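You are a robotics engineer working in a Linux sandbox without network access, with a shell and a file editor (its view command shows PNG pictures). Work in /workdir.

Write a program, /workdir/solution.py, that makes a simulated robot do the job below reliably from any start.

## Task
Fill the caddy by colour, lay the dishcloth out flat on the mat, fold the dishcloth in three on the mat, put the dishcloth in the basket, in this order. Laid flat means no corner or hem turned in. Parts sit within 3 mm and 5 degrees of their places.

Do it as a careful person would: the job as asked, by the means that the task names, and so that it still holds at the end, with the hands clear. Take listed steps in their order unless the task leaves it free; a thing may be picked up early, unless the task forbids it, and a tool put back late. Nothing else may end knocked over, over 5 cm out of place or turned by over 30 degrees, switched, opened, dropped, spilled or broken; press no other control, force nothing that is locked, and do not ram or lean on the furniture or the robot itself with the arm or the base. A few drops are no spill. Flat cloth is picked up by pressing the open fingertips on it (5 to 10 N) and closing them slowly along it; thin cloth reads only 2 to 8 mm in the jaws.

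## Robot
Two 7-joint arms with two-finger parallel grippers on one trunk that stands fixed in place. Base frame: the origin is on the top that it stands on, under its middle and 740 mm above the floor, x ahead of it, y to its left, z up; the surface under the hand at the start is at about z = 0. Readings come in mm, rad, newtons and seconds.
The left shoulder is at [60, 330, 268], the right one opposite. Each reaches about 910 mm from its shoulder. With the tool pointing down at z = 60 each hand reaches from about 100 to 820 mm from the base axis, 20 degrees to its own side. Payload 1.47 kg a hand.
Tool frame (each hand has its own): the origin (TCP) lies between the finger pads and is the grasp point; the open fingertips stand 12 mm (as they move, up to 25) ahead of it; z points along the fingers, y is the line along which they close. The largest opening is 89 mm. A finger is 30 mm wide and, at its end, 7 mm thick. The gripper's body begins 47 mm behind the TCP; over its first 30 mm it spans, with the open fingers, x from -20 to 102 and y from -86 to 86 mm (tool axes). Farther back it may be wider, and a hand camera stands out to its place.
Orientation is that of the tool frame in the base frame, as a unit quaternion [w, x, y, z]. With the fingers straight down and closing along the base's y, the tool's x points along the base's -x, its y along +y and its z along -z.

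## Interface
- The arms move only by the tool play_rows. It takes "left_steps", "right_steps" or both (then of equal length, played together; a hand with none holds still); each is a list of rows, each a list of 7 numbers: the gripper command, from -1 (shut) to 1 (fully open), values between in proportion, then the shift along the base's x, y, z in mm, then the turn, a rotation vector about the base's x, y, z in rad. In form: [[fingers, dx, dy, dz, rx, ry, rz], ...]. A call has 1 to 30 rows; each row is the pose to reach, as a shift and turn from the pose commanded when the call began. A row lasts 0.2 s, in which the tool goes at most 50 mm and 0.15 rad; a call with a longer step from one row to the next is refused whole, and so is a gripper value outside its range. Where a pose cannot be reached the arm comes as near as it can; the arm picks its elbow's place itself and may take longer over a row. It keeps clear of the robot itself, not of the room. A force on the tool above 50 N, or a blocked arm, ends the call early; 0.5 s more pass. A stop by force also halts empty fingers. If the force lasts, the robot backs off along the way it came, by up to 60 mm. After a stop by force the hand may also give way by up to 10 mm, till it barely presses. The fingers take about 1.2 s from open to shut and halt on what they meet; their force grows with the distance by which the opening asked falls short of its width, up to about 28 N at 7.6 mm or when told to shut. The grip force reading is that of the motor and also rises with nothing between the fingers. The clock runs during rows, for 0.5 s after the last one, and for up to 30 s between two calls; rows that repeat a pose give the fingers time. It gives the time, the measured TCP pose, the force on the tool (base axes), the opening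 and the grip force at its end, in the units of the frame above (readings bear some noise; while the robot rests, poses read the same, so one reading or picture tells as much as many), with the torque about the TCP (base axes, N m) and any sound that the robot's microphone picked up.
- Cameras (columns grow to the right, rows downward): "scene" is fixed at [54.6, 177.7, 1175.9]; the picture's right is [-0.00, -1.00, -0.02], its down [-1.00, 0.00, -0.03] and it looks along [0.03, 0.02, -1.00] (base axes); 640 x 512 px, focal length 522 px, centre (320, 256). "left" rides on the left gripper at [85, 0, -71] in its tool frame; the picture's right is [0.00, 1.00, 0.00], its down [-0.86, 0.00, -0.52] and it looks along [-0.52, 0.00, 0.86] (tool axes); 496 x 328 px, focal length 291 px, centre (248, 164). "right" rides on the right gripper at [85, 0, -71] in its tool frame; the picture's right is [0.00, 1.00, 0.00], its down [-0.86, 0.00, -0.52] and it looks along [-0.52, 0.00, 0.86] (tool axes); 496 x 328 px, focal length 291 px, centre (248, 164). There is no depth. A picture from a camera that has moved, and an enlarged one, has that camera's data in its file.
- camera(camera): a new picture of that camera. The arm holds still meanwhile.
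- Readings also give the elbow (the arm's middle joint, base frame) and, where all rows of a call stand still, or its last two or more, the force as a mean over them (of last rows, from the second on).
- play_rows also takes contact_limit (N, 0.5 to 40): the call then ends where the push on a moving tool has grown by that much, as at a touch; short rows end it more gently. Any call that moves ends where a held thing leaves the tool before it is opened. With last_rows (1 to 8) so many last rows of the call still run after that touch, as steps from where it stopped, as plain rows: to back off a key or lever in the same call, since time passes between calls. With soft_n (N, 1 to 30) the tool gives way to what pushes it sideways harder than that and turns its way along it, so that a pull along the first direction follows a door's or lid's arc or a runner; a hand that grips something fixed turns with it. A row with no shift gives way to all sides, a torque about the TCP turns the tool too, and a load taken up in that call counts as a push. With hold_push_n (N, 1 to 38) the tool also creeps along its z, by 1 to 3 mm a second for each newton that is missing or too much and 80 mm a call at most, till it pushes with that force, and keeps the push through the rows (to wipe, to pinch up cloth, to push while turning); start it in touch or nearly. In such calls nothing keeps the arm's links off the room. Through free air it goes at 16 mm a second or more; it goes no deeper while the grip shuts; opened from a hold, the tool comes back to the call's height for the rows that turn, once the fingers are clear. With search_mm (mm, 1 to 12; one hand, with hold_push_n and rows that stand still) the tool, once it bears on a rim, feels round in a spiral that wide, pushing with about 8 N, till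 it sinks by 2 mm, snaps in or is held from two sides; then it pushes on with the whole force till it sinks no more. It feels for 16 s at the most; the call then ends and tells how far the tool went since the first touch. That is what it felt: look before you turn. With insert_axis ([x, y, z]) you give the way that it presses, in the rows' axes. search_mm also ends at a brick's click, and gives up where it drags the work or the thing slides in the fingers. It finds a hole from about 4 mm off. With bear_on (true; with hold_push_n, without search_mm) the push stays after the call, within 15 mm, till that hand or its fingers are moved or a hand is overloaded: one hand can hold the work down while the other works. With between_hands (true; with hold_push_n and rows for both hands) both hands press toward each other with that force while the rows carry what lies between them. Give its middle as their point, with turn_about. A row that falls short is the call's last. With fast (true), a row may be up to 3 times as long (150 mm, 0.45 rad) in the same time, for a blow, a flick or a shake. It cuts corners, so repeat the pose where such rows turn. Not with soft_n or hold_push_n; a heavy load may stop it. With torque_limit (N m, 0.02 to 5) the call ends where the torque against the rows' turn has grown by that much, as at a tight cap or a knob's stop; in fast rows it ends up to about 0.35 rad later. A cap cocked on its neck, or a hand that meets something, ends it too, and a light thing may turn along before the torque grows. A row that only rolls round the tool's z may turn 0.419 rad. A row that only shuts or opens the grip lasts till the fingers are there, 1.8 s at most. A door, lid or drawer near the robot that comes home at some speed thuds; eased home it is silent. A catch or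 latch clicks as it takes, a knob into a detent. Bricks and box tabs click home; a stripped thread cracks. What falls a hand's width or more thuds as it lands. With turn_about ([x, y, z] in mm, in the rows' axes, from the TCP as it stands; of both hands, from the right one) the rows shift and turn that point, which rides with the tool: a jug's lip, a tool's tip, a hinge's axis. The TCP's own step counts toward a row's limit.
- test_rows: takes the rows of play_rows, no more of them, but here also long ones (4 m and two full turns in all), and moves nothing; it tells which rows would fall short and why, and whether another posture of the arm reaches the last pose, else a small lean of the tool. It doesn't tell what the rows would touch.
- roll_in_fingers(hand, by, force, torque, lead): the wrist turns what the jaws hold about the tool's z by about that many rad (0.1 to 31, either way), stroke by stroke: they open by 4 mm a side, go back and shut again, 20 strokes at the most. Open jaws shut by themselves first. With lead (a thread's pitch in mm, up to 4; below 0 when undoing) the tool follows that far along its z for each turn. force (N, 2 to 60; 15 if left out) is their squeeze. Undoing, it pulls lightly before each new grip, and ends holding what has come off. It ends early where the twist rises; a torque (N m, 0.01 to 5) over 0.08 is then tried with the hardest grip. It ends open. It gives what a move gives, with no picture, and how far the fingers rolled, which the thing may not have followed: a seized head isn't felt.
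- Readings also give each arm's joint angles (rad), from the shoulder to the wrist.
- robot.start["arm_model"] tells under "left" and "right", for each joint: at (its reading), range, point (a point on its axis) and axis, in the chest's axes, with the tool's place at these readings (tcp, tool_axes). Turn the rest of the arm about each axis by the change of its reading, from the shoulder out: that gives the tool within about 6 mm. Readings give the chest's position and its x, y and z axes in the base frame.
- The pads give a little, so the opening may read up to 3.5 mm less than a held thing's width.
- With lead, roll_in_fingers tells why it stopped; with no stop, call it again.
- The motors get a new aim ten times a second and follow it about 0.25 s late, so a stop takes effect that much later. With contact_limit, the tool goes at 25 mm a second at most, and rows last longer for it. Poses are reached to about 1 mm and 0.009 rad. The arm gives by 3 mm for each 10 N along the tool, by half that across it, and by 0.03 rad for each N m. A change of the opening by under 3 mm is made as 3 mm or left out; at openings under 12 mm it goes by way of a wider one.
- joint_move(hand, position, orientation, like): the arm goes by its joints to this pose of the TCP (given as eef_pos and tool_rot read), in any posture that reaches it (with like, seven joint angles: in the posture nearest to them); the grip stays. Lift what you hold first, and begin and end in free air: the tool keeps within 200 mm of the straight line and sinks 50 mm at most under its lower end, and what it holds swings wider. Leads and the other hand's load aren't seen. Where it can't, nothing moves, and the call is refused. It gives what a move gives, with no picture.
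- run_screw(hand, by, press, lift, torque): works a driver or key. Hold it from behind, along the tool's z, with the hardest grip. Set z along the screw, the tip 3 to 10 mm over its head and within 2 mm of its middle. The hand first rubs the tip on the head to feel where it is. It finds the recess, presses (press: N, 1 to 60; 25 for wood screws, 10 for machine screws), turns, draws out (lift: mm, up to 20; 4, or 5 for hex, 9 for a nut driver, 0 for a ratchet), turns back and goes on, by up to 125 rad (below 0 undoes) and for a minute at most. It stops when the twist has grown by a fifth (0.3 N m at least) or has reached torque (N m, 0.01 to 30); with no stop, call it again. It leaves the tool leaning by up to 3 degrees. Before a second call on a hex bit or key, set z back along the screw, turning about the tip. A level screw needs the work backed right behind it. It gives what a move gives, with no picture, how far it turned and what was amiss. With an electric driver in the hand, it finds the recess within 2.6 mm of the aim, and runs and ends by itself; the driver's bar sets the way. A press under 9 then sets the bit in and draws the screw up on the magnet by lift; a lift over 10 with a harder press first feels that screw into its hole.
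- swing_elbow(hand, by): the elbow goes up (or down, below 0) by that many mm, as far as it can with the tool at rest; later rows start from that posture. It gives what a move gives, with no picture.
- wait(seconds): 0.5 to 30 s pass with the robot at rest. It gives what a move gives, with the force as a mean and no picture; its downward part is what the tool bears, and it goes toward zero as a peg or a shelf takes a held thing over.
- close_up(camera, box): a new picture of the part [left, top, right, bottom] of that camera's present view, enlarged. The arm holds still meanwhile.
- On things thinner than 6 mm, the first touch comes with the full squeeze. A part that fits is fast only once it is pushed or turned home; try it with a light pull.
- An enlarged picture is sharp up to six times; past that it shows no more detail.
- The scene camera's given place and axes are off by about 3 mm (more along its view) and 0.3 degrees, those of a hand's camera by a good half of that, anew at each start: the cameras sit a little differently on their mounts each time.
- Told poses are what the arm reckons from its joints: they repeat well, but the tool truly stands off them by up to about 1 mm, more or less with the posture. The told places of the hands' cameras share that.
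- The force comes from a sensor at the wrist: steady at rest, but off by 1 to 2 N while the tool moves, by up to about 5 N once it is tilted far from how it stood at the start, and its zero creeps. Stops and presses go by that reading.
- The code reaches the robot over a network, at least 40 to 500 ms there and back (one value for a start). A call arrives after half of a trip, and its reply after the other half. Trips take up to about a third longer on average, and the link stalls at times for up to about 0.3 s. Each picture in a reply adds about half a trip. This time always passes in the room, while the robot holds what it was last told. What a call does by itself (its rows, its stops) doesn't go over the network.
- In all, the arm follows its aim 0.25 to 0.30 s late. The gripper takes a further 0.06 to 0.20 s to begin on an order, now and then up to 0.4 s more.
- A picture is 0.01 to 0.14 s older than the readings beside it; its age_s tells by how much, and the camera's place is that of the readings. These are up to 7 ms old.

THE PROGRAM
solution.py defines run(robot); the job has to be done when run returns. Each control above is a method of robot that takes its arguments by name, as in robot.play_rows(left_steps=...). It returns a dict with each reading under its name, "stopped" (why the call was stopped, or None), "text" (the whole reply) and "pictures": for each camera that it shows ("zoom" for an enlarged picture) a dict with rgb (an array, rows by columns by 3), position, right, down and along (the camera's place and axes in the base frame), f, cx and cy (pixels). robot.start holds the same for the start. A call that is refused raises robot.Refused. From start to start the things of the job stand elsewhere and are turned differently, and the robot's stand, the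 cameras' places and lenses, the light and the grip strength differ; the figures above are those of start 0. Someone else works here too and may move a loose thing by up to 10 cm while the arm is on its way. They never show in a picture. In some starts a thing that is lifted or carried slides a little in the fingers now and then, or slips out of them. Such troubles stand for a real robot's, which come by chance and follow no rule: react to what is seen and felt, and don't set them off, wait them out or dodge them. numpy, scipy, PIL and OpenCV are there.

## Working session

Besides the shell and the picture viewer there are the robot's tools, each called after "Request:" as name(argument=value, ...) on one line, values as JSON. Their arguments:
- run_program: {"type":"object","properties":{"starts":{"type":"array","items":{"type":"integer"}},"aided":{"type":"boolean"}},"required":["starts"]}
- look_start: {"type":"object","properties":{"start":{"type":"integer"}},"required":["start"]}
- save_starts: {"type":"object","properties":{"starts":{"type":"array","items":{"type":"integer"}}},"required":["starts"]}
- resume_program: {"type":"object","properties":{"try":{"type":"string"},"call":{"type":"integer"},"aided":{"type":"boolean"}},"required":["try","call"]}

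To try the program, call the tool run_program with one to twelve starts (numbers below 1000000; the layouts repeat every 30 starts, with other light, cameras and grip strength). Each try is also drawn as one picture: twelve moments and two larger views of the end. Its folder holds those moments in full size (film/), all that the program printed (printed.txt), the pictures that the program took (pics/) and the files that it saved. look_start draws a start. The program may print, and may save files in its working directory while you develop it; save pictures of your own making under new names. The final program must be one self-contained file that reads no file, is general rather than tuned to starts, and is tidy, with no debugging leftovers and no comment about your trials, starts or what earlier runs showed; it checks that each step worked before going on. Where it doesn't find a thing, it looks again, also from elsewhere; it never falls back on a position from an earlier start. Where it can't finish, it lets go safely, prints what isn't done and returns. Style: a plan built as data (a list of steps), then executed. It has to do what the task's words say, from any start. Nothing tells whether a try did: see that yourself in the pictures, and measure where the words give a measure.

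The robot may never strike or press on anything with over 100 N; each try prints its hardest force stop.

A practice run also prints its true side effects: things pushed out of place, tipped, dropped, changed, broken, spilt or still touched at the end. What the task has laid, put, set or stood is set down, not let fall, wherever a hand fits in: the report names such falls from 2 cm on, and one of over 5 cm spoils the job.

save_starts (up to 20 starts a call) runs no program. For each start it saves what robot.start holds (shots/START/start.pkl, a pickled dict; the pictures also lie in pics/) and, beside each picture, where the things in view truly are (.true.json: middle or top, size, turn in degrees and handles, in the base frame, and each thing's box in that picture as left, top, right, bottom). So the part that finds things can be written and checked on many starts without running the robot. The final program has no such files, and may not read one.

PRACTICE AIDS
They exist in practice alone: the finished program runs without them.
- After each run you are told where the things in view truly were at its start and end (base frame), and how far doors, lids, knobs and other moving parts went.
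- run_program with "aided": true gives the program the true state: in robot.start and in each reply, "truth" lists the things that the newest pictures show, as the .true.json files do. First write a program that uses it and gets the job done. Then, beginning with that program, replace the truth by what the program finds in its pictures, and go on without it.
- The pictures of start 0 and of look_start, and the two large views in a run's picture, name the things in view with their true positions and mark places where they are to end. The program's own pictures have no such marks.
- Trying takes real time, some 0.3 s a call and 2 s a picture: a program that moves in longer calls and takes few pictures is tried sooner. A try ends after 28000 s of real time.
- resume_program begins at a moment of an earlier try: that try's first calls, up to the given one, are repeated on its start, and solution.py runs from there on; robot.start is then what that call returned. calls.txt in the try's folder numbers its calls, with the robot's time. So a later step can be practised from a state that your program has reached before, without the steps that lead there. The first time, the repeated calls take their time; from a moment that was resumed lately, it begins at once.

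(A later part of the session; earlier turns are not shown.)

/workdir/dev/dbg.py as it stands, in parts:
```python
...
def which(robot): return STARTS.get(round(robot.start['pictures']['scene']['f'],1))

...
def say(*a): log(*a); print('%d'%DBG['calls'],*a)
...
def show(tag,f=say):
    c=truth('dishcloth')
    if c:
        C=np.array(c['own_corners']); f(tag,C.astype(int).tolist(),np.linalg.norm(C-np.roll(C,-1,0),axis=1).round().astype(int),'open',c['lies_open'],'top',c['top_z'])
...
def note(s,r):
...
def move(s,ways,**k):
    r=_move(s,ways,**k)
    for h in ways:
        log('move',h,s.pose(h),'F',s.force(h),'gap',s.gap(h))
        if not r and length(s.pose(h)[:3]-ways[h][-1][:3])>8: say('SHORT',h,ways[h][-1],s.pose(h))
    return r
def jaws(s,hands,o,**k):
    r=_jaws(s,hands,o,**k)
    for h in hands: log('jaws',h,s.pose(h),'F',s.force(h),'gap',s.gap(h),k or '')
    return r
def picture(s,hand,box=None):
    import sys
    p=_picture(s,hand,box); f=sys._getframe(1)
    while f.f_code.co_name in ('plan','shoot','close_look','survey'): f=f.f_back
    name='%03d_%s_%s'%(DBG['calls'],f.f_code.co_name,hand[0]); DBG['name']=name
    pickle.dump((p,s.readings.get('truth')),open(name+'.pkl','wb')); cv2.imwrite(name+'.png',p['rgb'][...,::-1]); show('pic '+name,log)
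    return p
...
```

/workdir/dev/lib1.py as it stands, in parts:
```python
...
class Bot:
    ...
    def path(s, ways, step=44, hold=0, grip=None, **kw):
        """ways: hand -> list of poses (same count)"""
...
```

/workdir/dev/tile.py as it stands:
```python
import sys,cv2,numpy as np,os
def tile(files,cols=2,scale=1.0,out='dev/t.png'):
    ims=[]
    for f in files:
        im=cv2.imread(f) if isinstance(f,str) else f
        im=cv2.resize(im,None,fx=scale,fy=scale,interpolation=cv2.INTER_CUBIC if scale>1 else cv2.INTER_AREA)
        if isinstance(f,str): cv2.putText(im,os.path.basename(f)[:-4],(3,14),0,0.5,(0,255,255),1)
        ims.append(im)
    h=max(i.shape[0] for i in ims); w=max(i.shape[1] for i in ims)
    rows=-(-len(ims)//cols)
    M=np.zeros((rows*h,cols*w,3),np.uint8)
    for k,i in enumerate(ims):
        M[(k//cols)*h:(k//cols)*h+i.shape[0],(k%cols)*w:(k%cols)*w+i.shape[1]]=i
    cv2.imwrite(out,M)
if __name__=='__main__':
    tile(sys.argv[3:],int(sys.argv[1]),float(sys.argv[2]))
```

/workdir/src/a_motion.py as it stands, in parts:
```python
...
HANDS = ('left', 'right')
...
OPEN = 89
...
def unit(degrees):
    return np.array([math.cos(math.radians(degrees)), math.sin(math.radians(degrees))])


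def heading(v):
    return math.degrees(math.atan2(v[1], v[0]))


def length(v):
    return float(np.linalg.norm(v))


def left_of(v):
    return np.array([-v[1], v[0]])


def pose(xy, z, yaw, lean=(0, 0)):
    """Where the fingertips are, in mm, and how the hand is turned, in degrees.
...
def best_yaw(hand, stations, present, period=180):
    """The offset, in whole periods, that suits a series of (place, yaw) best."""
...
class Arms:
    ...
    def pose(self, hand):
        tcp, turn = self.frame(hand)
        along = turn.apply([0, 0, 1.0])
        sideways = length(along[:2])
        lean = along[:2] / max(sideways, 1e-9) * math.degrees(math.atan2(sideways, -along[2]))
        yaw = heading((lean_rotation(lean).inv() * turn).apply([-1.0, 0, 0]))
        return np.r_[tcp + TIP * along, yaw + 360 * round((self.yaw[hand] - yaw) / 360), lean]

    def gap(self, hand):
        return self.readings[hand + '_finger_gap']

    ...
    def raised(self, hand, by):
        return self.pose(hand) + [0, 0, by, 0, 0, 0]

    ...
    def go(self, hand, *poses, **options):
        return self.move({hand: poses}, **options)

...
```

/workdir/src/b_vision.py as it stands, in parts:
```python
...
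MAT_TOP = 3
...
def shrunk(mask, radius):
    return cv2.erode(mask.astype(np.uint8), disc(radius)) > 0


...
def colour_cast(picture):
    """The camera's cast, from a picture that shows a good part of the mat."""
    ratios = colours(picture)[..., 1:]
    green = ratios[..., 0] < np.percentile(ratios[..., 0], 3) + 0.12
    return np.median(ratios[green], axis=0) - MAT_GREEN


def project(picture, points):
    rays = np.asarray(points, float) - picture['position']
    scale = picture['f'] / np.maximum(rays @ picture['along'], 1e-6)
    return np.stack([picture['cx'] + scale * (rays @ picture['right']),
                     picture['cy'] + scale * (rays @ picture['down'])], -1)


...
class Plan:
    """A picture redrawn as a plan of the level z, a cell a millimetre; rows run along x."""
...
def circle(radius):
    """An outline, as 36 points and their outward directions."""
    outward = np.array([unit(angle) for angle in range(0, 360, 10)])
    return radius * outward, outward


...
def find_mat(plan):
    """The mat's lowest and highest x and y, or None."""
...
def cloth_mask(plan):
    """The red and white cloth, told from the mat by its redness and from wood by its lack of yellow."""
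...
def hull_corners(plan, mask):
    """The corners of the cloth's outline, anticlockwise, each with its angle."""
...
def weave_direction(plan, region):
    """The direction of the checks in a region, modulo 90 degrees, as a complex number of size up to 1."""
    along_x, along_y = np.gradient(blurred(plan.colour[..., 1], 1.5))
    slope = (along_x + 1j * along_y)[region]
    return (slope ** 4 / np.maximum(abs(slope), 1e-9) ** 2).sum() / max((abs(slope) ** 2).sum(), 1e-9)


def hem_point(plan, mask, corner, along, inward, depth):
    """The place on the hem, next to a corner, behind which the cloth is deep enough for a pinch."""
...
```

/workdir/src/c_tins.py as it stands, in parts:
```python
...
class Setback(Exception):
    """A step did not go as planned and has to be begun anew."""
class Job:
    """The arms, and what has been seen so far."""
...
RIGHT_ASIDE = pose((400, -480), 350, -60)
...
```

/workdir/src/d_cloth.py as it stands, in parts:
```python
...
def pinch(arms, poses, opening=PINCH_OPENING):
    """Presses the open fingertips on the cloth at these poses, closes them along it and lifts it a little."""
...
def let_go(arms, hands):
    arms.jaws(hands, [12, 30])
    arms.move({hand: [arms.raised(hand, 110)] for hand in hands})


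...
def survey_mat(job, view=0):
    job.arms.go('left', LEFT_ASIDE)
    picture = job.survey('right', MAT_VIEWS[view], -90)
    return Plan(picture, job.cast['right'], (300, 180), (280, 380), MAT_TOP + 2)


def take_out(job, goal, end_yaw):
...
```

```bash
cd /workdir; cat dev/e7.py dev/e8.py dev/e9.py dev/e10.py | cut -c1-220
```

```text
def run(robot):
    b = Bot(robot)
    b.still(['left','right'],[60])
    C=b.corners(); b.show('start')
    pl=C[1][:2]+[-32,-18]; pr=C[0][:2]+[-32,18]
    b.go2(pose(pl,150,-90),pose(pr,150,-90))
    b.pinch('left',pl,3,-90,width=50,n=10); b.pic('left','d0')
    b.pinch('right',pr,3,-90,width=50,n=10); b.pic('right','d1')
    b.go2(pose((380,pl[1]+20),330,-90),pose((380,pr[1]+20),330,-90),hold=2)
    for k in range(12):
        print('span',b.pos('left')[1]-b.pos('right')[1],b.force('left'),b.force('right'))
        if b.force('right')[1]>1.5: break
        P=b.pose('left'); P[1]+=8; b.go('left',P,hold=1)
    L=b.pos('left')[1]-b.pos('right')[1]-6; b.pic('left','d2'); b.show('hang')
    yl=yr=-90; y0=-40; y1=y0+L
    b.path({'left':[pose((200,y1),310,yl,(-40,0)),pose((180,y1),275,yl,(-40,0)),pose((420,y1),45,yl,(-20,0)),pose((432,y1),32,yl,(-20,0))],
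           'right':[pose((200,y0),310,yr,(-20,0)),pose((180,y0),275,yr,(-20,0)),pose((420,y0),45,yr,(-20,0)),pose((432,y0),32,yr,(-20,0))]},step=30)
    b.st('left'); b.st('right'); b.pic('left','d3'); b.pic('right','d4'); b.show('laid')
    b.still(['left','right'],[30]*2)
    b.go2(up(b.pose('left'),120),up(b.pose('right'),120))
    b.go2(pose((350,560),250,-90),look((340,130),430,0),grip=89)
    b.pic('right','d5'); b.show('end')
    b.pic('right','d6',[110,60,270,165]); b.pic('right','d7',[260,60,420,165])
HANDS=('left','right')
def ang(v): return math.degrees(math.atan2(v[1],v[0]))
def fit_yaw(h,yaw,xy):
    az=azim(h,xy); return (yaw-az)%360-360+az
def low_lean(h,xy,z,rmin=140):
    d=np.array(xy[:2])-BASE[h]; r=np.linalg.norm(d)
    for lam in range(0,50,1):
        a=math.radians(lam); rw=r+247*math.sin(a)-76*math.cos(a)
        if rw>=rmin: break
    return -d/r*lam
def run(robot):
    b = Bot(robot); v=which(robot)
    C=b.corners(); yb=b.thing('basket')['yaw']-90
    u=unit(yb); w=unit(yb+90)
    b.go2(pose(C[1][:2],200,yb),pose((380,-160),300,0))
    p=C[1][:2]-14*u+16*w
    if not b.pinch('left',p,8,yb,n=4): return
    T=np.array([max(C[0][0]+190,310),290.])
    a=ang(T-C[0][:2])
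    b.go('left',pose(p,110,yb),pose(T+[10,30],90,a),pose(T,32,a),step=35)
    b.still('left',[30]); b.go('left',up(b.pose('left'),120))
    b.go('left',look((300,430),400,-20),grip=89); b.pic('left','a'); b.show('a'); C=b.corners()
    # left hand to corner 0
    along=v%2
    p0=C[0][:2]+(14*u+16*w if not along else 22*u+12*w)
    y0=yb-90 if along else yb
    ln=low_lean('left',p0,34)
    b.go('left',pose(p0,150,y0,ln),grip=40); b.pic('left','b')
    if not b.pinch('left',p0,8,y0,ln,n=4): return
    b.st('left'); b.pic('left','c'); C=b.corners() if b.corners() is not None else C
    inw=unit(a+180-25)
    p1=C[1][:2]+inw*24; y1=fit_yaw('right',ang(inw)+90,p1)
    b.go('right',pose((380,100),200,y1/2),free('right',p1,105,y1),grip=40); b.pic('right','d')
    if not b.pinch('right',p1,3,y1,need_lean('right',p1,30),n=6): return
    b.pic('right','e')
    yl=y0-90; yr=y1+(-90-a)
    b.path({'left':[pose(p0+[30,10],150,y0,ln),pose((330,470),330,y0-40),pose((420,320),330,yl-yb)],
            'right':[free('right',p1,150,y1),pose((400,170),330,(y1+yr)/2),pose((420,-20),330,yr)]})
    R=b.pose('right'); R[1]-=80; b.go('right',R,step=5,contact_limit=2.0)
    span=b.pos('left')[1]-b.pos('right')[1]; print('span',span,b.force('left'),b.force('right'),round(yl),round(yr)); b.pic('scene','f'); b.show('hang')
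    span-=6; ya=-45; yl-=yb
    W=[(540,320),(540,150),(470,60),(330,40),(215,36)]
    b.path({'left':[pose((x,ya+span),z,yl,need_lean('left',(x,ya+span),z)) for x,z in W],'right':[pose((x,ya),z,yr) for x,z in W]},step=30)
    b.st('left'); b.pic('left','g'); b.pic('right','h')
    b.still(HANDS,[12,30])
    b.go2(*[free(h,b.pos(h)[:2]+[30,0],130,b.yaw[h]) for h in HANDS])
    b.go2(pose((380,540),200,b.yaw['left']),pose((318,150),410,0,(-21,0)),grip=89)
    b.pic('right','s'); b.show('end')
import random
HANDS=('left','right')
def ang(v): return math.degrees(math.atan2(v[1],v[0]))
def fit_yaw(h,yaw,xy):
    az=azim(h,xy); return (yaw-az)%360-360+az
def near_yaw(yaw,to): return to+(yaw-to+90)%180-90
def pinch2(b,S,push=7,n=5):
    """S: hand -> (xy,yaw,width)"""
    P=lambda z:{h:[pose(S[h][0],z,S[h][1])] for h in S}
    for h in S: b.grip[h]=gcmd(S[h][2])
    b.path(P(100)); b.path(P(32))
    def still(fr):
        rep=b.take(b.r.play_rows(**{h+'_steps':[[gcmd(S[h][2]*f),0,0,0,0,0,0] for f in fr] for h in S},hold_push_n=push))
        if rep['stopped']: print('STOP',rep['stopped'])
    still([1]*3); still(np.linspace(1,0,n+1)[1:])
    for h in S: b.grip[h]=-1.0
    g0=[b.gap(h) for h in S]; z=[b.pos(h)[2] for h in S]
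    b.path({h:[up(b.pose(h),6)] for h in S},hold=2)
    b.path({h:[up(b.pose(h),25)] for h in S})
    print('  z',z,'gaps',g0,[b.gap(h) for h in S])
    return [h for h in S if b.gap(h)<0.6]
def survey(b,name):
    b.go2(pose((380,520),200,b.yaw['left']),pose((318,150),410,0,(-21,0)),grip=89)
    b.pic('right',name); b.show(name); return b.corners()
def run(robot):
    b = Bot(robot); v=which(robot); random.seed(v)
    C=b.corners(); yb=b.thing('basket')['yaw']-90
    u=unit(yb); w=unit(yb+90)
    b.go2(pose(C[1][:2],200,yb),pose((380,-160),300,0))
    p=C[1][:2]-14*u+16*w
    if not b.pinch('left',p,8,yb,n=4): return
    T=np.array([275,165.])
    b.go('left',pose(p,110,yb),pose(T+[15,60],80,-50),pose(T,32,-50),step=35)
    b.still('left',[30]); b.go('left',up(b.pose('left'),120))
    b.go('left',look((300,370),400,-20),grip=89); b.pic('left','a'); b.show('a'); C=b.corners()
    a2=ang(C[1][:2]-C[2][:2])-45; a1=ang(C[2][:2]-C[1][:2])+45
    S={'left':(C[2][:2]+unit(a2)*18,near_yaw(a2+90,-110),40),'right':(C[1][:2]+unit(a1)*18,near_yaw(a1+90,0),40)}
    if pinch2(b,S): return
    yl=S['left'][1]+(135-a2%360); yr=S['right'][1]+45-a1; d=np.linalg.norm(C[1][:2]-C[2][:2])-15; d=max(d,222)
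    b.path({'left':[pose((440,250),200,yl),pose((440,130),200,yl),pose((440,-10),60,yl),pose((440,-35),34,yl)],
            'right':[pose((440-d,170),200,yr,(-10,0)),pose((440-d,110),200,yr,(-10,0)),pose((440-d,-10),60,yr),pose((440-d,-35),34,yr)]},step=30)
    b.still(HANDS,[12,30]); b.path({h:[up(b.pose(h),100)] for h in HANDS})
    for it in range(3):
        C=survey(b,f's{it}')
        far=sorted(range(4),key=lambda i:-C[i][0])[:2]; far.sort(key=lambda i:-C[i][1])
        if abs(far[0]-far[1])==2: return
        e=C[far[0]][:2]-C[far[1]][:2]; e/=np.linalg.norm(e); nn=np.array([-e[1],e[0]])
        S={}; tag={}
        for h,i,al in (('left',far[0],-e),('right',far[1],e)):
            kind=random.choice(['hem','hem','diag','side']); L=random.choice([16,22,28])+(8 if kind=='diag' else 0); wd=L+10
            inw={'hem':nn,'side':al,'diag':(nn+al)/2**.5}[kind]
            q=C[i][:2]+inw*(L-wd/2)+{'hem':al*12,'side':nn*12,'diag':0}[kind]
            S[h]=(q,near_yaw(ang(inw)+90,-135 if h=='left' else -100),wd); tag[h]=f'{kind}{L}'
        print(tag)
        b.path({h:[pose(S[h][0],200,S[h][1])] for h in S})
        bad=pinch2(b,S)
        if bad:
            print('FAIL',bad); b.path({h:[up(b.pose(h),-20)] for h in S}); b.still(HANDS,[30]); b.path({h:[up(b.pose(h),100)] for h in HANDS}); continue
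        for h in HANDS: b.pic(h,f'g{it}{h[0]}_{tag[h]}')
        span=np.linalg.norm(S['left'][0]-S['right'][0]); ya=-38; rot=90-ang(e)
        W=[(470,300),(540,300),(540,150),(470,60),(330,45),(205,34)]
        b.path({'left':[pose((x,ya+span),z,S['left'][1]+rot,need_lean('left',(x,ya+span),z)) for x,z in W],'right':[pose((x,ya),z,S['right'][1]+rot) for x,z in W]},step=30)
        b.still(HANDS,[12,30])
        b.go2(*[free(h,b.pos(h)[:2],110,b.yaw[h]) for h in HANDS])
        for h in HANDS: b.pic(h,f'r{it}{h[0]}_{tag[h]}')
    survey(b,'s3')
HANDS=('left','right')
def ang(v): return math.degrees(math.atan2(v[1],v[0]))
def near_yaw(yaw,to): return to+(yaw-to+90)%180-90
def hem(b,h,q,inw):
    p=b.pic(h); P=Plan(p,(q[0]-70,q[0]+70,q[1]-70,q[1]+70),5,colour_cast(p['rgb'])); m=cloth_mask(P)
    for t in np.arange(35,-40,-0.5):
        r=P.px(q+inw*t).round().astype(int)
        if not m[r[0],r[1]]: return q+inw*t
    return q
def run(robot):
    b=Bot(robot)
    b.go2(pose((400,420),250,-120),pose((300,-300),300,0),grip=40)
    sites=[((455,355),180),((330,352),-90),((458,270),180),((260,348),-90),((464,190),180),((468,110),180),((470,35),180)]
    V=[(36,46,0),(36,46,3),(28,38,4),(46,56,0),(45,40,0),(22,32,5),(28,38,2)]
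    import random; random.seed(time.time()); random.shuffle(V)
    for k,((q,a),(L,wd,th)) in enumerate(zip(sites,V)):
        inw=unit(a); q=np.array(q,float); yaw=near_yaw(a+90,-135)
        b.go('left',pose(q+unit(yaw)*25,100,yaw),grip=wd); q=hem(b,'left',q,inw)
        c=q+inw*(L-wd/2-25*math.sin(math.radians(th)))
        b.go('left',pose(c,60,yaw,inw*th)); b.go('left',pose(c,32,yaw,inw*th))
        t0=b.last['time']; b.still('left',[wd]*3,hold_push_n=7); z0=b.pos('left')[2]
        b.still('left',list(np.linspace(wd,0,8)[1:]),hold_push_n=7); g0=b.gap('left'); z1=b.pos('left')[2]; t1=b.last['time']
        b.go('left',up(b.pose('left'),8),hold=2); b.go('left',up(b.pose('left'),15))
        print(k,(L,wd,th),'z',z0,z1,'dt %.1f'%(t1-t0),'gap',g0,b.gap('left')); b.pic('left',f'p{k}_{L}_{wd}_{th}',[124,100,372,264])
        b.go('left',pose(c-inw*5,35,yaw,inw*th)); b.still('left',[12,30]); b.go('left',up(b.pose('left'),60))
    b.go2(pose((380,520),200,b.yaw['left']),pose((318,150),410,0,(-21,0)),grip=89); b.pic('right','s'); b.show('s')
```

```bash
cd /workdir; for d in runs/01[0-5]*; do echo "== $d"; tail -n 14 $d/printed.txt | cut -c1-170; done | head -150
```

```text
== runs/010_start0
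pinch left [401. 533.] yaw -10 w 40 z 35.5 gaps 3.5 2.4 2.4 t 11.6
SHORT right [318. 170. 410.   0. -21.   0.] [319.  158.9 406.7  -0.1 -20.4   0. ] [ 0.8  0.8  0.5  0.5 -0.   2.1 -1.9]
survey [[368, 378, 4], [419, -22, 4], [506, 101, -118], [389, 440, 3]] sides [403. 194. 378.  65.] open 0.56 top 33.0
free [(1, np.float64(-0.54))]
== runs/010_start1
pinch left [383. 545.] yaw -3 w 40 z 35.8 gaps 8.8 2.4 2.4 t 17.3
SHORT right [318. 170. 410.   0. -21.   0.] [319.3 158.8 407.7  -0.1 -20.3   0.1] [ 0.9  0.8  0.2  0.4  0.2  2.2 -2. ]
survey [[304, 402, 4], [334, -4, 4], [526, 121, -9], [327, 473, 1]] sides [407. 229. 404.  75.] open 0.68 top 37.0
free []
== runs/010_start2
pinch left [369. 563.] yaw 2 w 40 z 35.7 gaps 2.3 2.3 2.3 t 13.3
SHORT right [318. 170. 410.   0. -21.   0.] [318.9 159.1 406.   -0.1 -20.3  -0.2] [ 0.9  0.8  0.3  0.4  0.2  2.1 -2. ]
survey [[287, 478, 1], [382, 85, 4], [508, 231, -52], [310, 529, 25]] sides [404. 201. 366.  61.] open 0.64 top 43.0
free []
== runs/010_start3
pinch left [404. 576.] yaw 3 w 40 z 35.4 gaps 2.3 2.3 2.3 t 12.9
SHORT right [318. 170. 410.   0. -21.   0.] [318.9 159.3 406.3   0.2 -20.3  -0. ] [ 0.9  0.8  0.2  0.4  0.2  2.1 -2. ]
survey [[275, 395, 4], [255, -13, 4], [390, 165, 4], [310, 457, 1]] sides [408. 223. 303.  71.] open 0.62 top 36.0
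free [(1, np.float64(-0.01))]
== runs/010_start4
pinch left [392. 529.] yaw 1 w 40 z 35.7 gaps 3.0 3.0 3.0 t 17.8
SHORT right [318. 170. 410.   0. -21.   0.] [318.6 159.2 406.2   0.1 -20.4  -0.1] [ 0.8  0.8  0.4  0.4  0.1  2.1 -2. ]
survey [[331, 368, 4], [420, -26, 4], [498, 99, -103], [369, 432, 5]] sides [404. 182. 373.  74.] open 0.57 top 37.0
free []
== runs/010_start5
pinch left [330. 556.] yaw 2 w 40 z 35.9 gaps 3.5 2.9 2.9 t 15.8
SHORT right [318. 170. 410.   0. -21.   0.] [319.4 158.9 406.8   0.  -20.4   0. ] [ 0.9  0.8  0.3  0.4  0.1  2.2 -2. ]
survey [[276, 395, 4], [329, -7, 4], [522, 123, -4], [305, 465, 1]] sides [405. 233. 405.  76.] open 0.68 top 35.0
free []
== runs/010_start6
pinch left [364. 603.] yaw 16 w 40 z 35.1 gaps 3.6 2.8 2.8 t 15.7
SHORT right [318. 170. 410.   0. -21.   0.] [319.2 159.5 407.5  -0.1 -20.4   0.4] [ 0.9  0.8  0.2  0.4  0.2  2.2 -2. ]
survey [[273, 477, 1], [382, 88, 4], [524, 233, -51], [321, 518, 45]] sides [404. 210. 363.  77.] open 0.67 top 45.0
free []
== runs/010_start7
pinch left [409. 527.] yaw -6 w 40 z 36.1 gaps 4.3 3.2 3.2 t 17.1
SHORT right [318. 170. 410.   0. -21.   0.] [318.2 159.6 406.5   0.  -20.1  -0.1] [ 0.9  0.8  0.3  0.4  0.1  2.1 -2. ]
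survey [[269, 395, 4], [253, -14, 4], [376, 171, 4], [303, 455, 2]] sides [409. 222. 293.  69.] open 0.6 top 35.0
free []
== runs/011_start0
pinch left [401. 533.] yaw -10 w 40 z 35.4 gaps 2.8 2.8 2.8 t 15.1
a [[164, 530, 9], [331, 283, 10], [467, 480, 39], [233, 675, 9]] sides [298. 241. 306. 161.] open 0.47 top 67.0
STOP stopped in row 2 (left hand): the force on the tool passed its limit at 50 N (the readings are from after the stop); the commanded pose is now the measured one
pinch left [181. 543.] yaw -10 w 40 z 54.0 gaps 0.0 0.0 0.0 t 32.7
== runs/011_start1
 t=33.1 left [169.6 522.3  64.3 -92.9   0.3  -0. ] F [ 0.2 -0.1 -0.2] gap 4.8 gf 19.0
WALL left 16 [169.6 522.5  64.5 -92.8   0.3  -0. ] [-0.8 -0.6 -0.4  3.1 -0.4  0.7  0.7]
WALL left 16 [169.6 522.4  64.5 -92.8   0.3  -0. ] [-0.8 -0.6 -0.4  3.1 -0.4  0.7  0.7]
WALL left 16 [169.6 522.4  64.5 -92.8   0.3  -0. ] [-0.8 -0.6 -0.4  3.1 -0.4  0.7  0.7]
WALL left 16 [169.6 522.4  64.5 -92.8   0.3  -0. ] [-0.8 -0.6 -0.4  3.1 -0.4  0.7  0.7]
WALL left 16 [169.6 522.4  64.5 -92.8   0.3  -0. ] [-0.8 -0.6 -0.4  3.1 -0.4  0.7  0.7]
WALL left 16 [169.6 522.4  64.5 -92.8   0.3  -0. ] [-0.8 -0.6 -0.4  3.1 -0.4  0.7  0.7]
SHORT right [ 311.   304.9   36.6 -164.3    0.2    0.8] [ 309.7  301.7   30.9 -164.4    0.3    0.5] [ 1.2  1.   0.   1.2 -0.   1.   0.9]
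WALL left 16 [169.6 522.4  64.5 -92.8   0.3  -0. ] [-0.8 -0.6 -0.4  3.1 -0.4  0.7  0.7]
pinch right [310. 302.] yaw -164 w 40 z 30.6 gaps 6.8 4.0 4.0 t 48.5
span 350.7 [ 0.  -1.8 -0.2] [ 0.5  1.5 -0.2] -183 -205
hang [[413, 320, 283], [410, -29, 303], [454, -54, 99], [438, 358, 123]] sides [350. 210. 413. 166.] open 0.16 top 330.0
 t=60.4 left [ 215.4  300.    37.8 -179.9  -21.4    4. ] F [ 2.  -1.9  2.6] gap 4.8 gf 18.9
end [[249, 289, 12], [202, -67, 4], [451, -70, 4], [422, 347, 4]] sides [359. 249. 418. 183.] open 0.83 top 28.0
== runs/011_start10
pinch left [307. 569.] yaw 12 w 40 z 35.2 gaps 2.4 2.4 2.4 t 11.8
WALL left 22 [309.5 290.6 151.8 -40.5   0.1   0.2] [-0.3 -0.8  0.4  2.9  0.3  1.   2.3]
a [[88, 475, 9], [300, 278, 5], [378, 503, 21], [111, 642, 9]] sides [289. 239. 301. 169.] open 0.47 top 64.0
WALL left 3 [ 98.3 492.4 148.9  11.9  -2.8 -10.9] [-1.  -1.  -0.3  2.9 -0.2  1.3  2.2]
WALL left 25 [101.8 511.1  99.7  11.8  -2.5 -10.8] [-1.  -0.7 -0.4  3.  -0.3  1.1  2.2]
pinch left [ 98. 494.] yaw 12 w 40 z 36.8 gaps 3.2 2.4 2.4 t 32.6
 t=32.6 left [ 99.5 497.5  65.4  12.1  -2.5 -10.4] F [ 0.7 -0.1  0.1] gap 2.4 gf 14.6
SHORT right [ 288.4  303.3   36.  -155.2   -0.3    1.2] [ 288.9  299.9   30.2 -155.5   -0.1    0.3] [ 1.2  0.9  0.1  1.2 -0.1  1.   0.8]
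pinch right [289. 300.] yaw -155 w 40 z 30.0 gaps 8.0 3.6 3.2 t 52.8
span 372.90000000000003 [ 0.2 -1.6 -0.4] [-0.3  1.6 -0.3] -78 -205
hang [[431, 319, 255], [410, -62, 302], [457, -80, 124], [442, 334, 118]] sides [384. 185. 414. 138.] open 0.18 top 328.0
 t=66.1 left [213.8 322.3  36.5 -89.8 -23.9   1. ] F [ 1.  -1.3  0.9] gap 2.4 gf 14.5
end [[259, 327, 4], [201, -64, 4], [441, -63, 4], [407, 352, 4]] sides [395. 240. 416. 150.] open 0.78 top 24.0
== runs/011_start19
WALL left 4 [113.7 488.8  65.9 -85.8  -3.6 -11.5] [-0.9 -0.7 -0.5  3.1 -0.4  1.   0.7]
SHORT right [ 291.2  310.2   36.  -154.5   -0.2    1.3] [ 291.7  307.6   30.5 -154.5   -0.2    0.8] [ 1.1  1.   0.2  1.2 -0.2  1.   0.9]
WALL left 4 [113.6 488.9  65.9 -85.8  -3.6 -11.5] [-0.9 -0.7 -0.5  3.1 -0.4  1.   0.7]
pinch right [293. 306.] yaw -155 w 40 z 30.0 gaps 10.2 10.2 9.9 t 45.8
WALL left -15 [130.9 494.  123.9 -85.6  -4.  -11. ] [-0.8 -0.8 -0.4  3.  -0.3  1.2  0.7]
STOP stopped in row 4 (left hand): the arm was blocked (forearm on something outside); the commanded pose is now the measured one
WALL left -17 [130.4 493.9 123.7 -85.6  -4.5 -10.9] [-0.8 -0.8 -0.4  3.  -0.3  1.2  0.7]
span 268.29999999999995 [ 0.2 -0.8  0.5] [ 0.4  1.2 -0.1] -176 -205
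hang [[101, 479, 50], [285, 220, 100], [425, 381, 4], [156, 626, 9]] sides [322. 234. 364. 162.] open 0.55 top 126.0
WALL left -6 [132.4 491.3 124.9 -85.9  -4.4 -11.1] [-0.9 -0.8 -0.3  3.  -0.2  1.2  0.7]
STOP stopped in row 2 (left hand): the arm was blocked (forearm on something outside); the commanded pose is now the measured one
 t=53.3 left [132.4 491.3 124.9 -85.9  -4.4 -11.1] F [ 0.  -0.2  0.7] gap 1.9 gf 6.4
WALL left -6 [132.5 491.3 124.9 -85.9  -4.4 -11.1] [-0.9 -0.8 -0.3  3.  -0.2  1.2  0.7]
end [[100, 501, 9], [279, 191, 4], [433, 350, 4], [161, 613, 9]] sides [358. 221. 378. 128.] open 0.62 top 72.0
== runs/012_start0
pinch left [401. 533.] yaw -10 w 40 z 35.4 gaps 2.4 2.4 2.4 t 10.6
WALL left 4 [275.4 166.1 151.7 -49.5   0.5  -0.3] [-0.1 -0.8  0.7  2.8  0.6  1.1  2.4]
a [[239, 540, 9], [245, 159, 6], [403, 338, 4], [273, 606, 9]] sides [381. 239. 298.  74.] open 0.55 top 72.0
SHORT right [242.7 180.2  36.3   3.7   0.1   1. ] [244.2 176.3  31.5   3.4   0.1   0.5] [ 0.7  0.6  0.6  1.9 -0.5  0.7 -1.7]
STOP stopped in row 1 (left hand): the held thing left the tool; the commanded pose is now the measured one
  z [np.float64(29.3), np.float64(30.3)] gaps [0.7, 3.1] [0.0, 3.1]
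== runs/012_start10
pinch left [307. 569.] yaw 12 w 40 z 35.2 gaps 2.4 2.4 2.4 t 11.8
WALL left 20 [274.6 165.4 151.6 -50.3  -0.   -0.1] [ 0.  -0.7  0.6  2.8  0.5  1.   2.5]
a [[146, 496, 9], [266, 163, 13], [426, 325, 5], [170, 587, 9]] sides [354. 228. 366.  94.] open 0.58 top 76.0
STOP stopped in row 3 (left hand): the held thing left the tool; the commanded pose is now the measured one
  z [np.float64(28.7), np.float64(29.5)] gaps [0.0, 8.0] [0.0, 3.2]
== runs/012_start22
s0 [[348, 301, 4], [208, -47, 18], [411, -57, 4], [517, 238, -24]] sides [375. 204. 315. 183.] open 0.68 top 34.0
{'left': 'hem16', 'right': 'hem28'}
  z [np.float64(23.4), np.float64(31.4)] gaps [0.0, 6.7] [0.0, 2.2]
FAIL ['left']
s1 [[348, 301, 4], [210, -57, 12], [396, -71, 1], [513, 225, -43]] sides [384. 187. 321. 188.] open 0.69 top 41.0
{'left': 'side16', 'right': 'hem28'}
  z [np.float64(27.7), np.float64(31.0)] gaps [4.4, 8.1] [1.5, 3.0]
SHORT right [206.4 -35.6 110.  -89.8  -0.   -0. ] [204.  -38.5 103.2 -89.9  -0.5  -0.3] [ 1.  -0.3  0.1  2.7  0.   0.7 -0.5]
s2 [[405, 307, 4], [381, -98, 16], [216, -46, 9], [234, 291, 4]] sides [406. 173. 338. 172.] open 0.67 top 33.0
{'left': 'diag24', 'right': 'hem22'}
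STOP stopped in row 3 (left hand): the held thing left the tool; the commanded pose is now the measured one
  z [np.float64(28.8), np.float64(29.7)] gaps [0.0, 8.1] [0.0, 2.2]
FAIL ['left']
s3 [[408, 306, 4], [388, -95, 22], [225, -50, 11], [236, 292, 5]] sides [402. 169. 342. 173.] open 0.68 top 32.0
== runs/012_start26
SHORT left [ 426.8  -35.   138.9 -136.1   -2.1    1. ] [ 440.8  -33.3  134.7 -135.     0.4   -0.2] [ 0.3  0.3  0.5  2.  -0.2  0.9  1.7]
SHORT right [227.6 -31.2 140.1 -45.3   0.8   0.9] [215.8 -36.5 132.3 -44.8  -0.1  -0.1] [ 0.7 -0.3  0.3  2.7  0.2  0.8 -1.4]
s0 [[278, 354, 4], [223, -26, 4], [432, -40, 7], [414, 355, 4]] sides [384. 209. 395. 136.] open 0.72 top 37.0
{'left': 'hem28', 'right': 'hem22'}
  z [np.float64(29.3), np.float64(30.4)] gaps [2.3, 8.7] [2.3, 2.0]
s1 [[455, 371, 4], [473, -42, 19], [201, -49, 17], [174, 339, 18]] sides [414. 272. 389. 283.] open 0.99 top 19.0
{'left': 'hem16', 'right': 'side16'}
SHORT right [ 462.8  -34.5   39.3 -177.1    0.4    0.7] [ 460.9  -38.8   34.3 -177.1    0.1    0.1] [ 0.9  0.4 -0.3  2.1  0.2  0.6  0.4]
  z [np.float64(28.9), np.float64(33.3)] gaps [0.0, 2.0] [0.0, 1.7]
FAIL ['left']
s2 [[459, 364, 4], [476, -47, 23], [204, -52, 18], [177, 339, 19]] sides [412. 272. 392. 284.] open 0.99 top 23.0
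{'left': 'hem28', 'right': 'side16'}
  z [np.float64(29.3), np.float64(29.3)] gaps [2.9, 2.0] [2.9, 2.0]
s3 [[209, 367, 13], [223, -42, 21], [400, -85, 1], [456, 325, 4]] sides [409. 183. 414. 251.] open 0.87 top 21.0
== runs/012_start5
pinch left [330. 556.] yaw 2 w 40 z 35.8 gaps 2.4 2.4 2.4 t 11.2
WALL left 24 [275.  165.5 151.7 -49.9   0.2   0.2] [ 0.1 -0.7  0.6  2.8  0.4  1.   2.6]
a [[169, 523, 12], [269, 162, 16], [418, 333, 4], [200, 604, 9]] sides [375. 227. 348.  87.] open 0.57 top 71.0
STOP stopped in row 3 (left hand): the held thing left the tool; the commanded pose is now the measured one
  z [np.float64(29.1), np.float64(29.0)] gaps [0.0, 1.9] [0.0, 1.9]
== runs/012_start6
{'left': 'hem22', 'right': 'diag24'}
STOP stopped in row 3 (left hand): the held thing left the tool; the commanded pose is now the measured one
  z [np.float64(28.5), np.float64(28.1)] gaps [0.0, 0.0] [0.0, 0.0]
FAIL ['left', 'right']
s1 [[324, 329, 4], [193, -52, 5], [442, -55, 11], [385, 356, 4]] sides [403. 249. 415.  67.] open 0.7 top 32.0
{'left': 'hem16', 'right': 'side28'}
  z [np.float64(28.8), np.float64(32.8)] gaps [0.0, 1.6] [0.0, 1.6]
FAIL ['left']
s2 [[324, 329, 4], [193, -52, 5], [441, -61, 8], [389, 355, 4]] sides [403. 248. 419.  70.] open 0.71 top 32.0
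{'left': 'diag30', 'right': 'hem22'}
STOP stopped in row 3 (right hand): the held thing left the tool; the commanded pose is now the measured one
```

```bash
cd /workdir; ls runs/012_start26 | head -40; python3 dev/tile.py 3 0.9 runs/012_start26/g0*.png runs/012_start26/r0*.png runs/012_start26/s1.png runs/012_start26/s3.png
```

```text
a.pkl
a.png
calls.txt
film
film.png
g0l_hem28.pkl
g0l_hem28.png
g0r_hem22.pkl
g0r_hem22.png
g2l_hem28.pkl
g2l_hem28.png
g2r_side16.pkl
g2r_side16.png
pics
printed.txt
r0l_hem28.pkl
r0l_hem28.png
r0r_hem22.pkl
r0r_hem22.png
r2l_hem28.pkl
r2l_hem28.png
r2r_side16.pkl
r2r_side16.png
s0.pkl
s0.png
s1.pkl
s1.png
s2.pkl
s2.png
s3.pkl
s3.png
solution.py
```

View /workdir/dev/t.png

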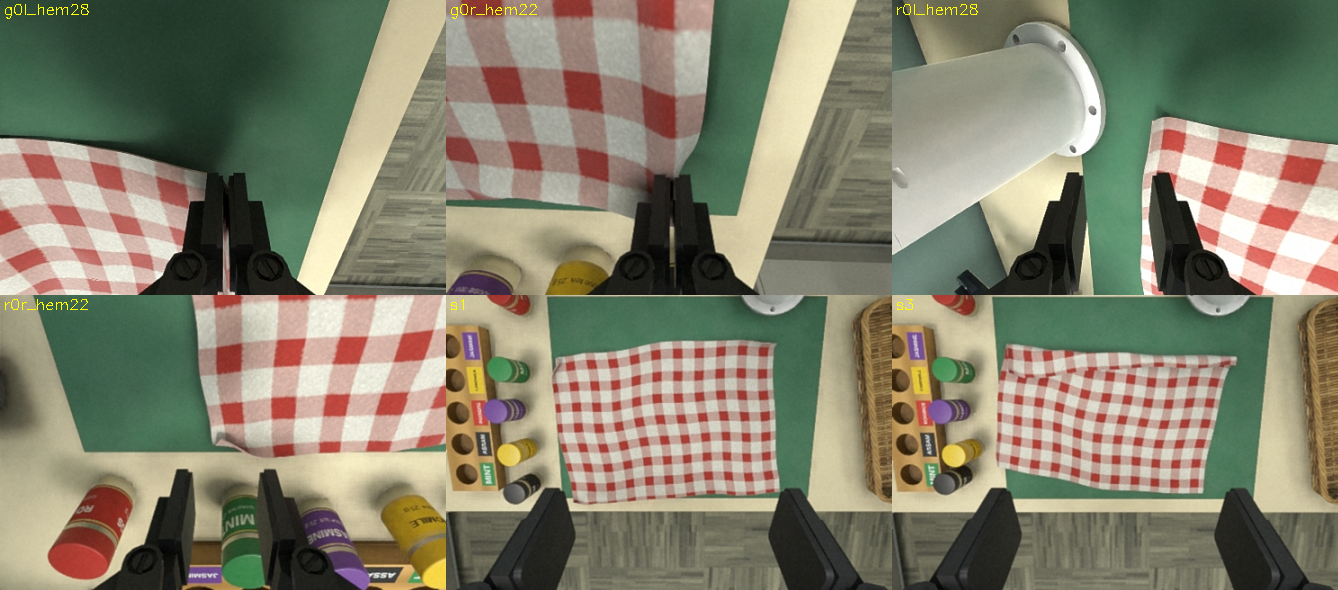

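```bash
cd /workdir; cat > dev/tc1.py <<'EOF'
import pickle,glob,time,sys
exec(open('src/a_motion.py').read()); exec(open('src/b_vision.py').read())
sys.path.insert(0,'dev'); from tile import tile
np.set_printoptions(precision=0,suppress=True,linewidth=220)
ims=[]
for f in sys.argv[1:]:
    p,t=pickle.load(open(f,'rb')); c=colour_cast(p)
    plan=Plan(p,c,(300,180),(280,380),5); m=cloth_mask(plan)
    C=np.array([x for x in t if x['name']=='dishcloth'][0]['own_corners'])
    H=hull_corners(plan,m)
    print(f[5:18],'mat',find_mat(plan).ravel(),'area %.2f'%(m.sum()/420/280),[(q.astype(int).tolist(),round(a),round(min(np.linalg.norm(C[:,:2]-q,axis=1)))) for q,a in H if a<150])
    px=project(p,np.dstack([plan.xy,np.full(m.shape,5)])).astype(np.float32)-0.5
    im=cv2.remap(p['rgb'][...,::-1].copy(),px,None,cv2.INTER_LINEAR)
    cv2.drawContours(im,cv2.findContours(m.astype(np.uint8),0,1)[0],-1,(255,0,0),1)
    P=lambda q:tuple(int(v) for v in (q-plan.origin)[::-1])
    for q,a in H: cv2.circle(im,P(q),6 if a<135 else 3,(0,255,255),1)
    for q in C: cv2.circle(im,P(q[:2]),3,(255,0,255),-1)
    ims.append(im[50:500,50:700])
tile(ims,3,0.68)
EOF
python3 dev/tc1.py runs/025_start*/*survey_mat_r.pkl
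```

```text
025_start10/1 mat [ 95. -63. 466. 426.] area 0.63 [([273, -120], 103, 12), ([449, 26], 99, 4), ([208, 341], 96, 0), ([154, 274], 130, 84), ([253, -105], 148, 20)]
025_start12/1 mat [ 95. -64. 465. 424.] area 0.67 [([225, -118], 142, 10), ([408, 11], 101, 4), ([212, 353], 96, 2), ([119, 276], 123, 70), ([203, -117], 107, 12)]
025_start13/1 mat [ 95. -64. 464. 424.] area 0.67 [([173, -70], 108, 15), ([389, 31], 106, 4), ([267, 400], 96, 2), ([157, 344], 118, 71), ([159, -52], 148, 29)]
025_start14/1 mat [ 95. -67. 467. 423.] area 0.64 [([280, -119], 136, 20), ([417, 64], 124, 63), ([237, 352], 97, 3), ([128, 262], 112, 98), ([260, -118], 119, 1)]
025_start19/1 mat [ 96. -64. 466. 425.] area 0.66 [([212, -35], 89, 21), ([409, 100], 105, 3), ([216, 438], 102, 4), ([128, 371], 120, 55)]
025_start7/14 mat [ 90. -67. 463. 427.] area 0.69 [([213, -43], 86, 20), ([423, 72], 104, 3), ([286, 438], 97, 4), ([176, 378], 119, 45)]
025_start8/15 mat [ 92. -66. 466. 427.] area 0.66 [([214, -119], 81, 3), ([418, 0], 101, 1), ([243, 351], 95, 1), ([150, 282], 123, 89)]
025_start9/20 mat [ 97. -68. 469. 424.] area 0.65 [([171, -79], 95, 23), ([383, 42], 102, 3), ([205, 397], 94, 4), ([130, 330], 132, 48)]
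```

View /workdir/dev/t.png

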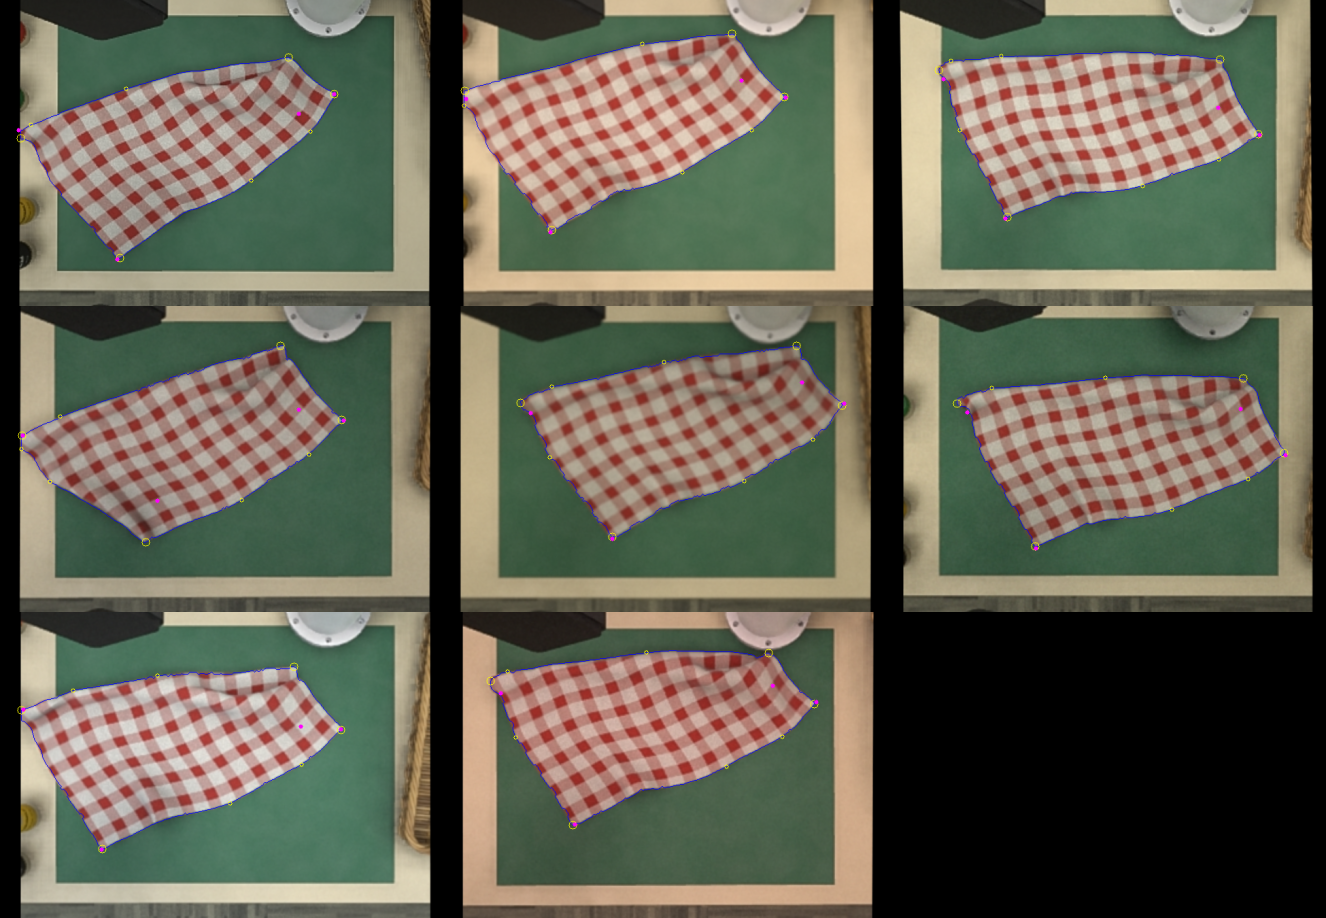

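```bash
cd /workdir; cat >> src/d_cloth.py <<'EOF'


def far_hem(plan, mask):
    """The right and the left corner of the hem that faces away from the robot."""
    corners = [point for point, angle in hull_corners(plan, mask) if angle < 135]
    return max(zip(corners, corners[1:] + corners[:1]), key=lambda pair: pair[1][1] - pair[0][1])


def hem_direction(plan, mask, corner, roughly):
    weave = math.degrees(np.angle(weave_direction(plan, shrunk(mask, 4) & (np.linalg.norm(plan.xy - corner, axis=2) < 75)))) / 4
    return roughly + (weave - roughly + 45) % 90 - 45


def draw(arms, strokes, force=5):
    """Presses the shut fingertips on the cloth and slides it: {hand: (from, to)}."""
    yaws = {hand: heading(b - a) for hand, (a, b) in strokes.items()}
    yaws = {hand: yaw + best_yaw(hand, [(xy, yaw) for xy in strokes[hand]], arms.yaw[hand], 90) for hand, yaw in yaws.items()}
    arms.move({hand: [pose(a, z, yaws[hand]) for z in (130, 60, 14)] for hand, (a, b) in strokes.items()}, opening=0)
    arms.jaws(list(strokes), [0] * 4, hold_push_n=force)
    arms.move({hand: [pose(b, arms.pose(hand)[2], yaws[hand])] for hand, (a, b) in strokes.items()}, step=15, hold_push_n=force)
    arms.move({hand: [arms.raised(hand, 100)] for hand in strokes})


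def grip_far_hem(job, plan, depth=38, opening=46):
    arms = job.arms
    mask = cloth_mask(plan)
    right, left = far_hem(plan, mask)
    poses, end_yaws = {}, {}
    for hand, corner, side in (('left', left, -1), ('right', right, 1)):
        yaw = hem_direction(plan, mask, corner, heading(left - right))
        hem = hem_point(plan, mask, corner, side * unit(yaw), unit(yaw + 90), depth)
        if hem is None:
            raise Setback('no corner of the cloth lies free')
        grip = hem + (depth - opening / 2) * unit(yaw + 90)
        end_yaws[hand] = -270 if hand == 'left' else -90
        poses[hand] = pose(grip, MAT_TOP + 3, yaw - 90 + end_yaws[hand])
    arms.move({hand: [p + [0, 0, 160, 0, 0, 0]] for hand, p in poses.items()}, opening=opening)
    if not pinch(arms, poses, opening):
        let_go(arms, HANDS)
        raise Setback('a corner of the cloth was not held')
    return end_yaws
EOF
cat > dev/x1.py <<'EOF'
def corners_zoom(job,tag):
    job.arms.picture('right',[100,20,400,218]) if 0 else None
def lay(job,yaws,rel):
    arms=job.arms
    span=length(arms.pose('left')[:2]-arms.pose('right')[:2])
    both=lambda x,z,lean=(0,0),less=0:{h:pose((x,180+s*(span-less)/2),z,yaws[h],lean) for h,s in (('left',1),('right',-1))}
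    run=lambda *ps,**k:arms.move({h:[p[h] for p in ps] for h in HANDS},**k)
    run({h:arms.raised(h,100) for h in HANDS},both(450,330),step=30)
    arms.go('right',arms.pose('right')+[0,-70,0,0,0,0],step=5,contact_limit=2)
    span=arms.pose('left')[1]-arms.pose('right')[1]-8; say('span',round(span),arms.gap('left'),arms.gap('right'))
    arms.picture('left'); show('hang')
    run(both(540,320),both(540,150),both(470,60),both(330,45),step=30)
    if rel==0:   # drop from 45
        run(both(200,45),step=25); arms.jaws(HANDS,[12,40]); 
    if rel==1:   # open under pressure
        run(both(205,9),step=25); arms.jaws(HANDS,[0]*3,hold_push_n=4)
        rows=[[2*o/OPEN-1,-o/2,0,0,0,0,0] for o in np.linspace(0,50,9)[1:]]
        arms.note(arms.robot.play_rows(left_steps=rows,right_steps=rows,hold_push_n=4)); arms.opening.update(left=50,right=50)
    if rel==2:   # lean, fingers toward the cloth
        run(both(260,20,(35,0)),step=25); arms.jaws(HANDS,[12,30]); run(both(220,50,(35,0)))
    if rel==3:   # brush outward
        run(both(215,12),step=25); arms.jaws(HANDS,[12,14]); run(both(165,12),step=10)
    if rel==4:   # lean, fingers away from the cloth
        run(both(200,25,(-40,0)),step=25); arms.jaws(HANDS,[12,40]); run(both(230,70,(-40,0)))
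    if rel==5:
        run(both(205,9),step=25); arms.jaws(HANDS,[12,30])
    arms.move({h:[arms.raised(h,70)] for h in HANDS})
    for h in HANDS: arms.picture(h)
    arms.move({h:[pose((330,arms.pose(h)[1]),160,yaws[h])] for h in HANDS})
@guarded
def run(robot):
    job=Job(robot); job.mat=np.array([[90,-70],[470,430.]]); v=which(robot); arms=job.arms
    arms.go('right',RIGHT_ASIDE)
    take_out(job,np.array((190,-60.)),-80)
    plan=survey_mat(job); show('out')
    right,left=far_hem(plan,cloth_mask(plan))
    arms.go('right',pose((400,-150),300,-90))
    d=(left-right)/length(left-right); p=left-25*d+25*left_of(d)
    draw(arms,{'left':(p,np.array([400,right[1]+length(p-right)]))})
    plan=survey_mat(job); show('drawn')
    arms.go('right',pose((400,-50),300,-90))
    yaws=grip_far_hem(job,plan)
    lay(job,yaws,v%6)
    survey_mat(job); show('laid %d'%(v%6))
EOF
cat src/a_motion.py src/b_vision.py src/c_tins.py src/d_cloth.py dev/dbg.py dev/x1.py > solution.py; python3 -c "import solution"; rm -f log.txt
```

```text
(no output)
```

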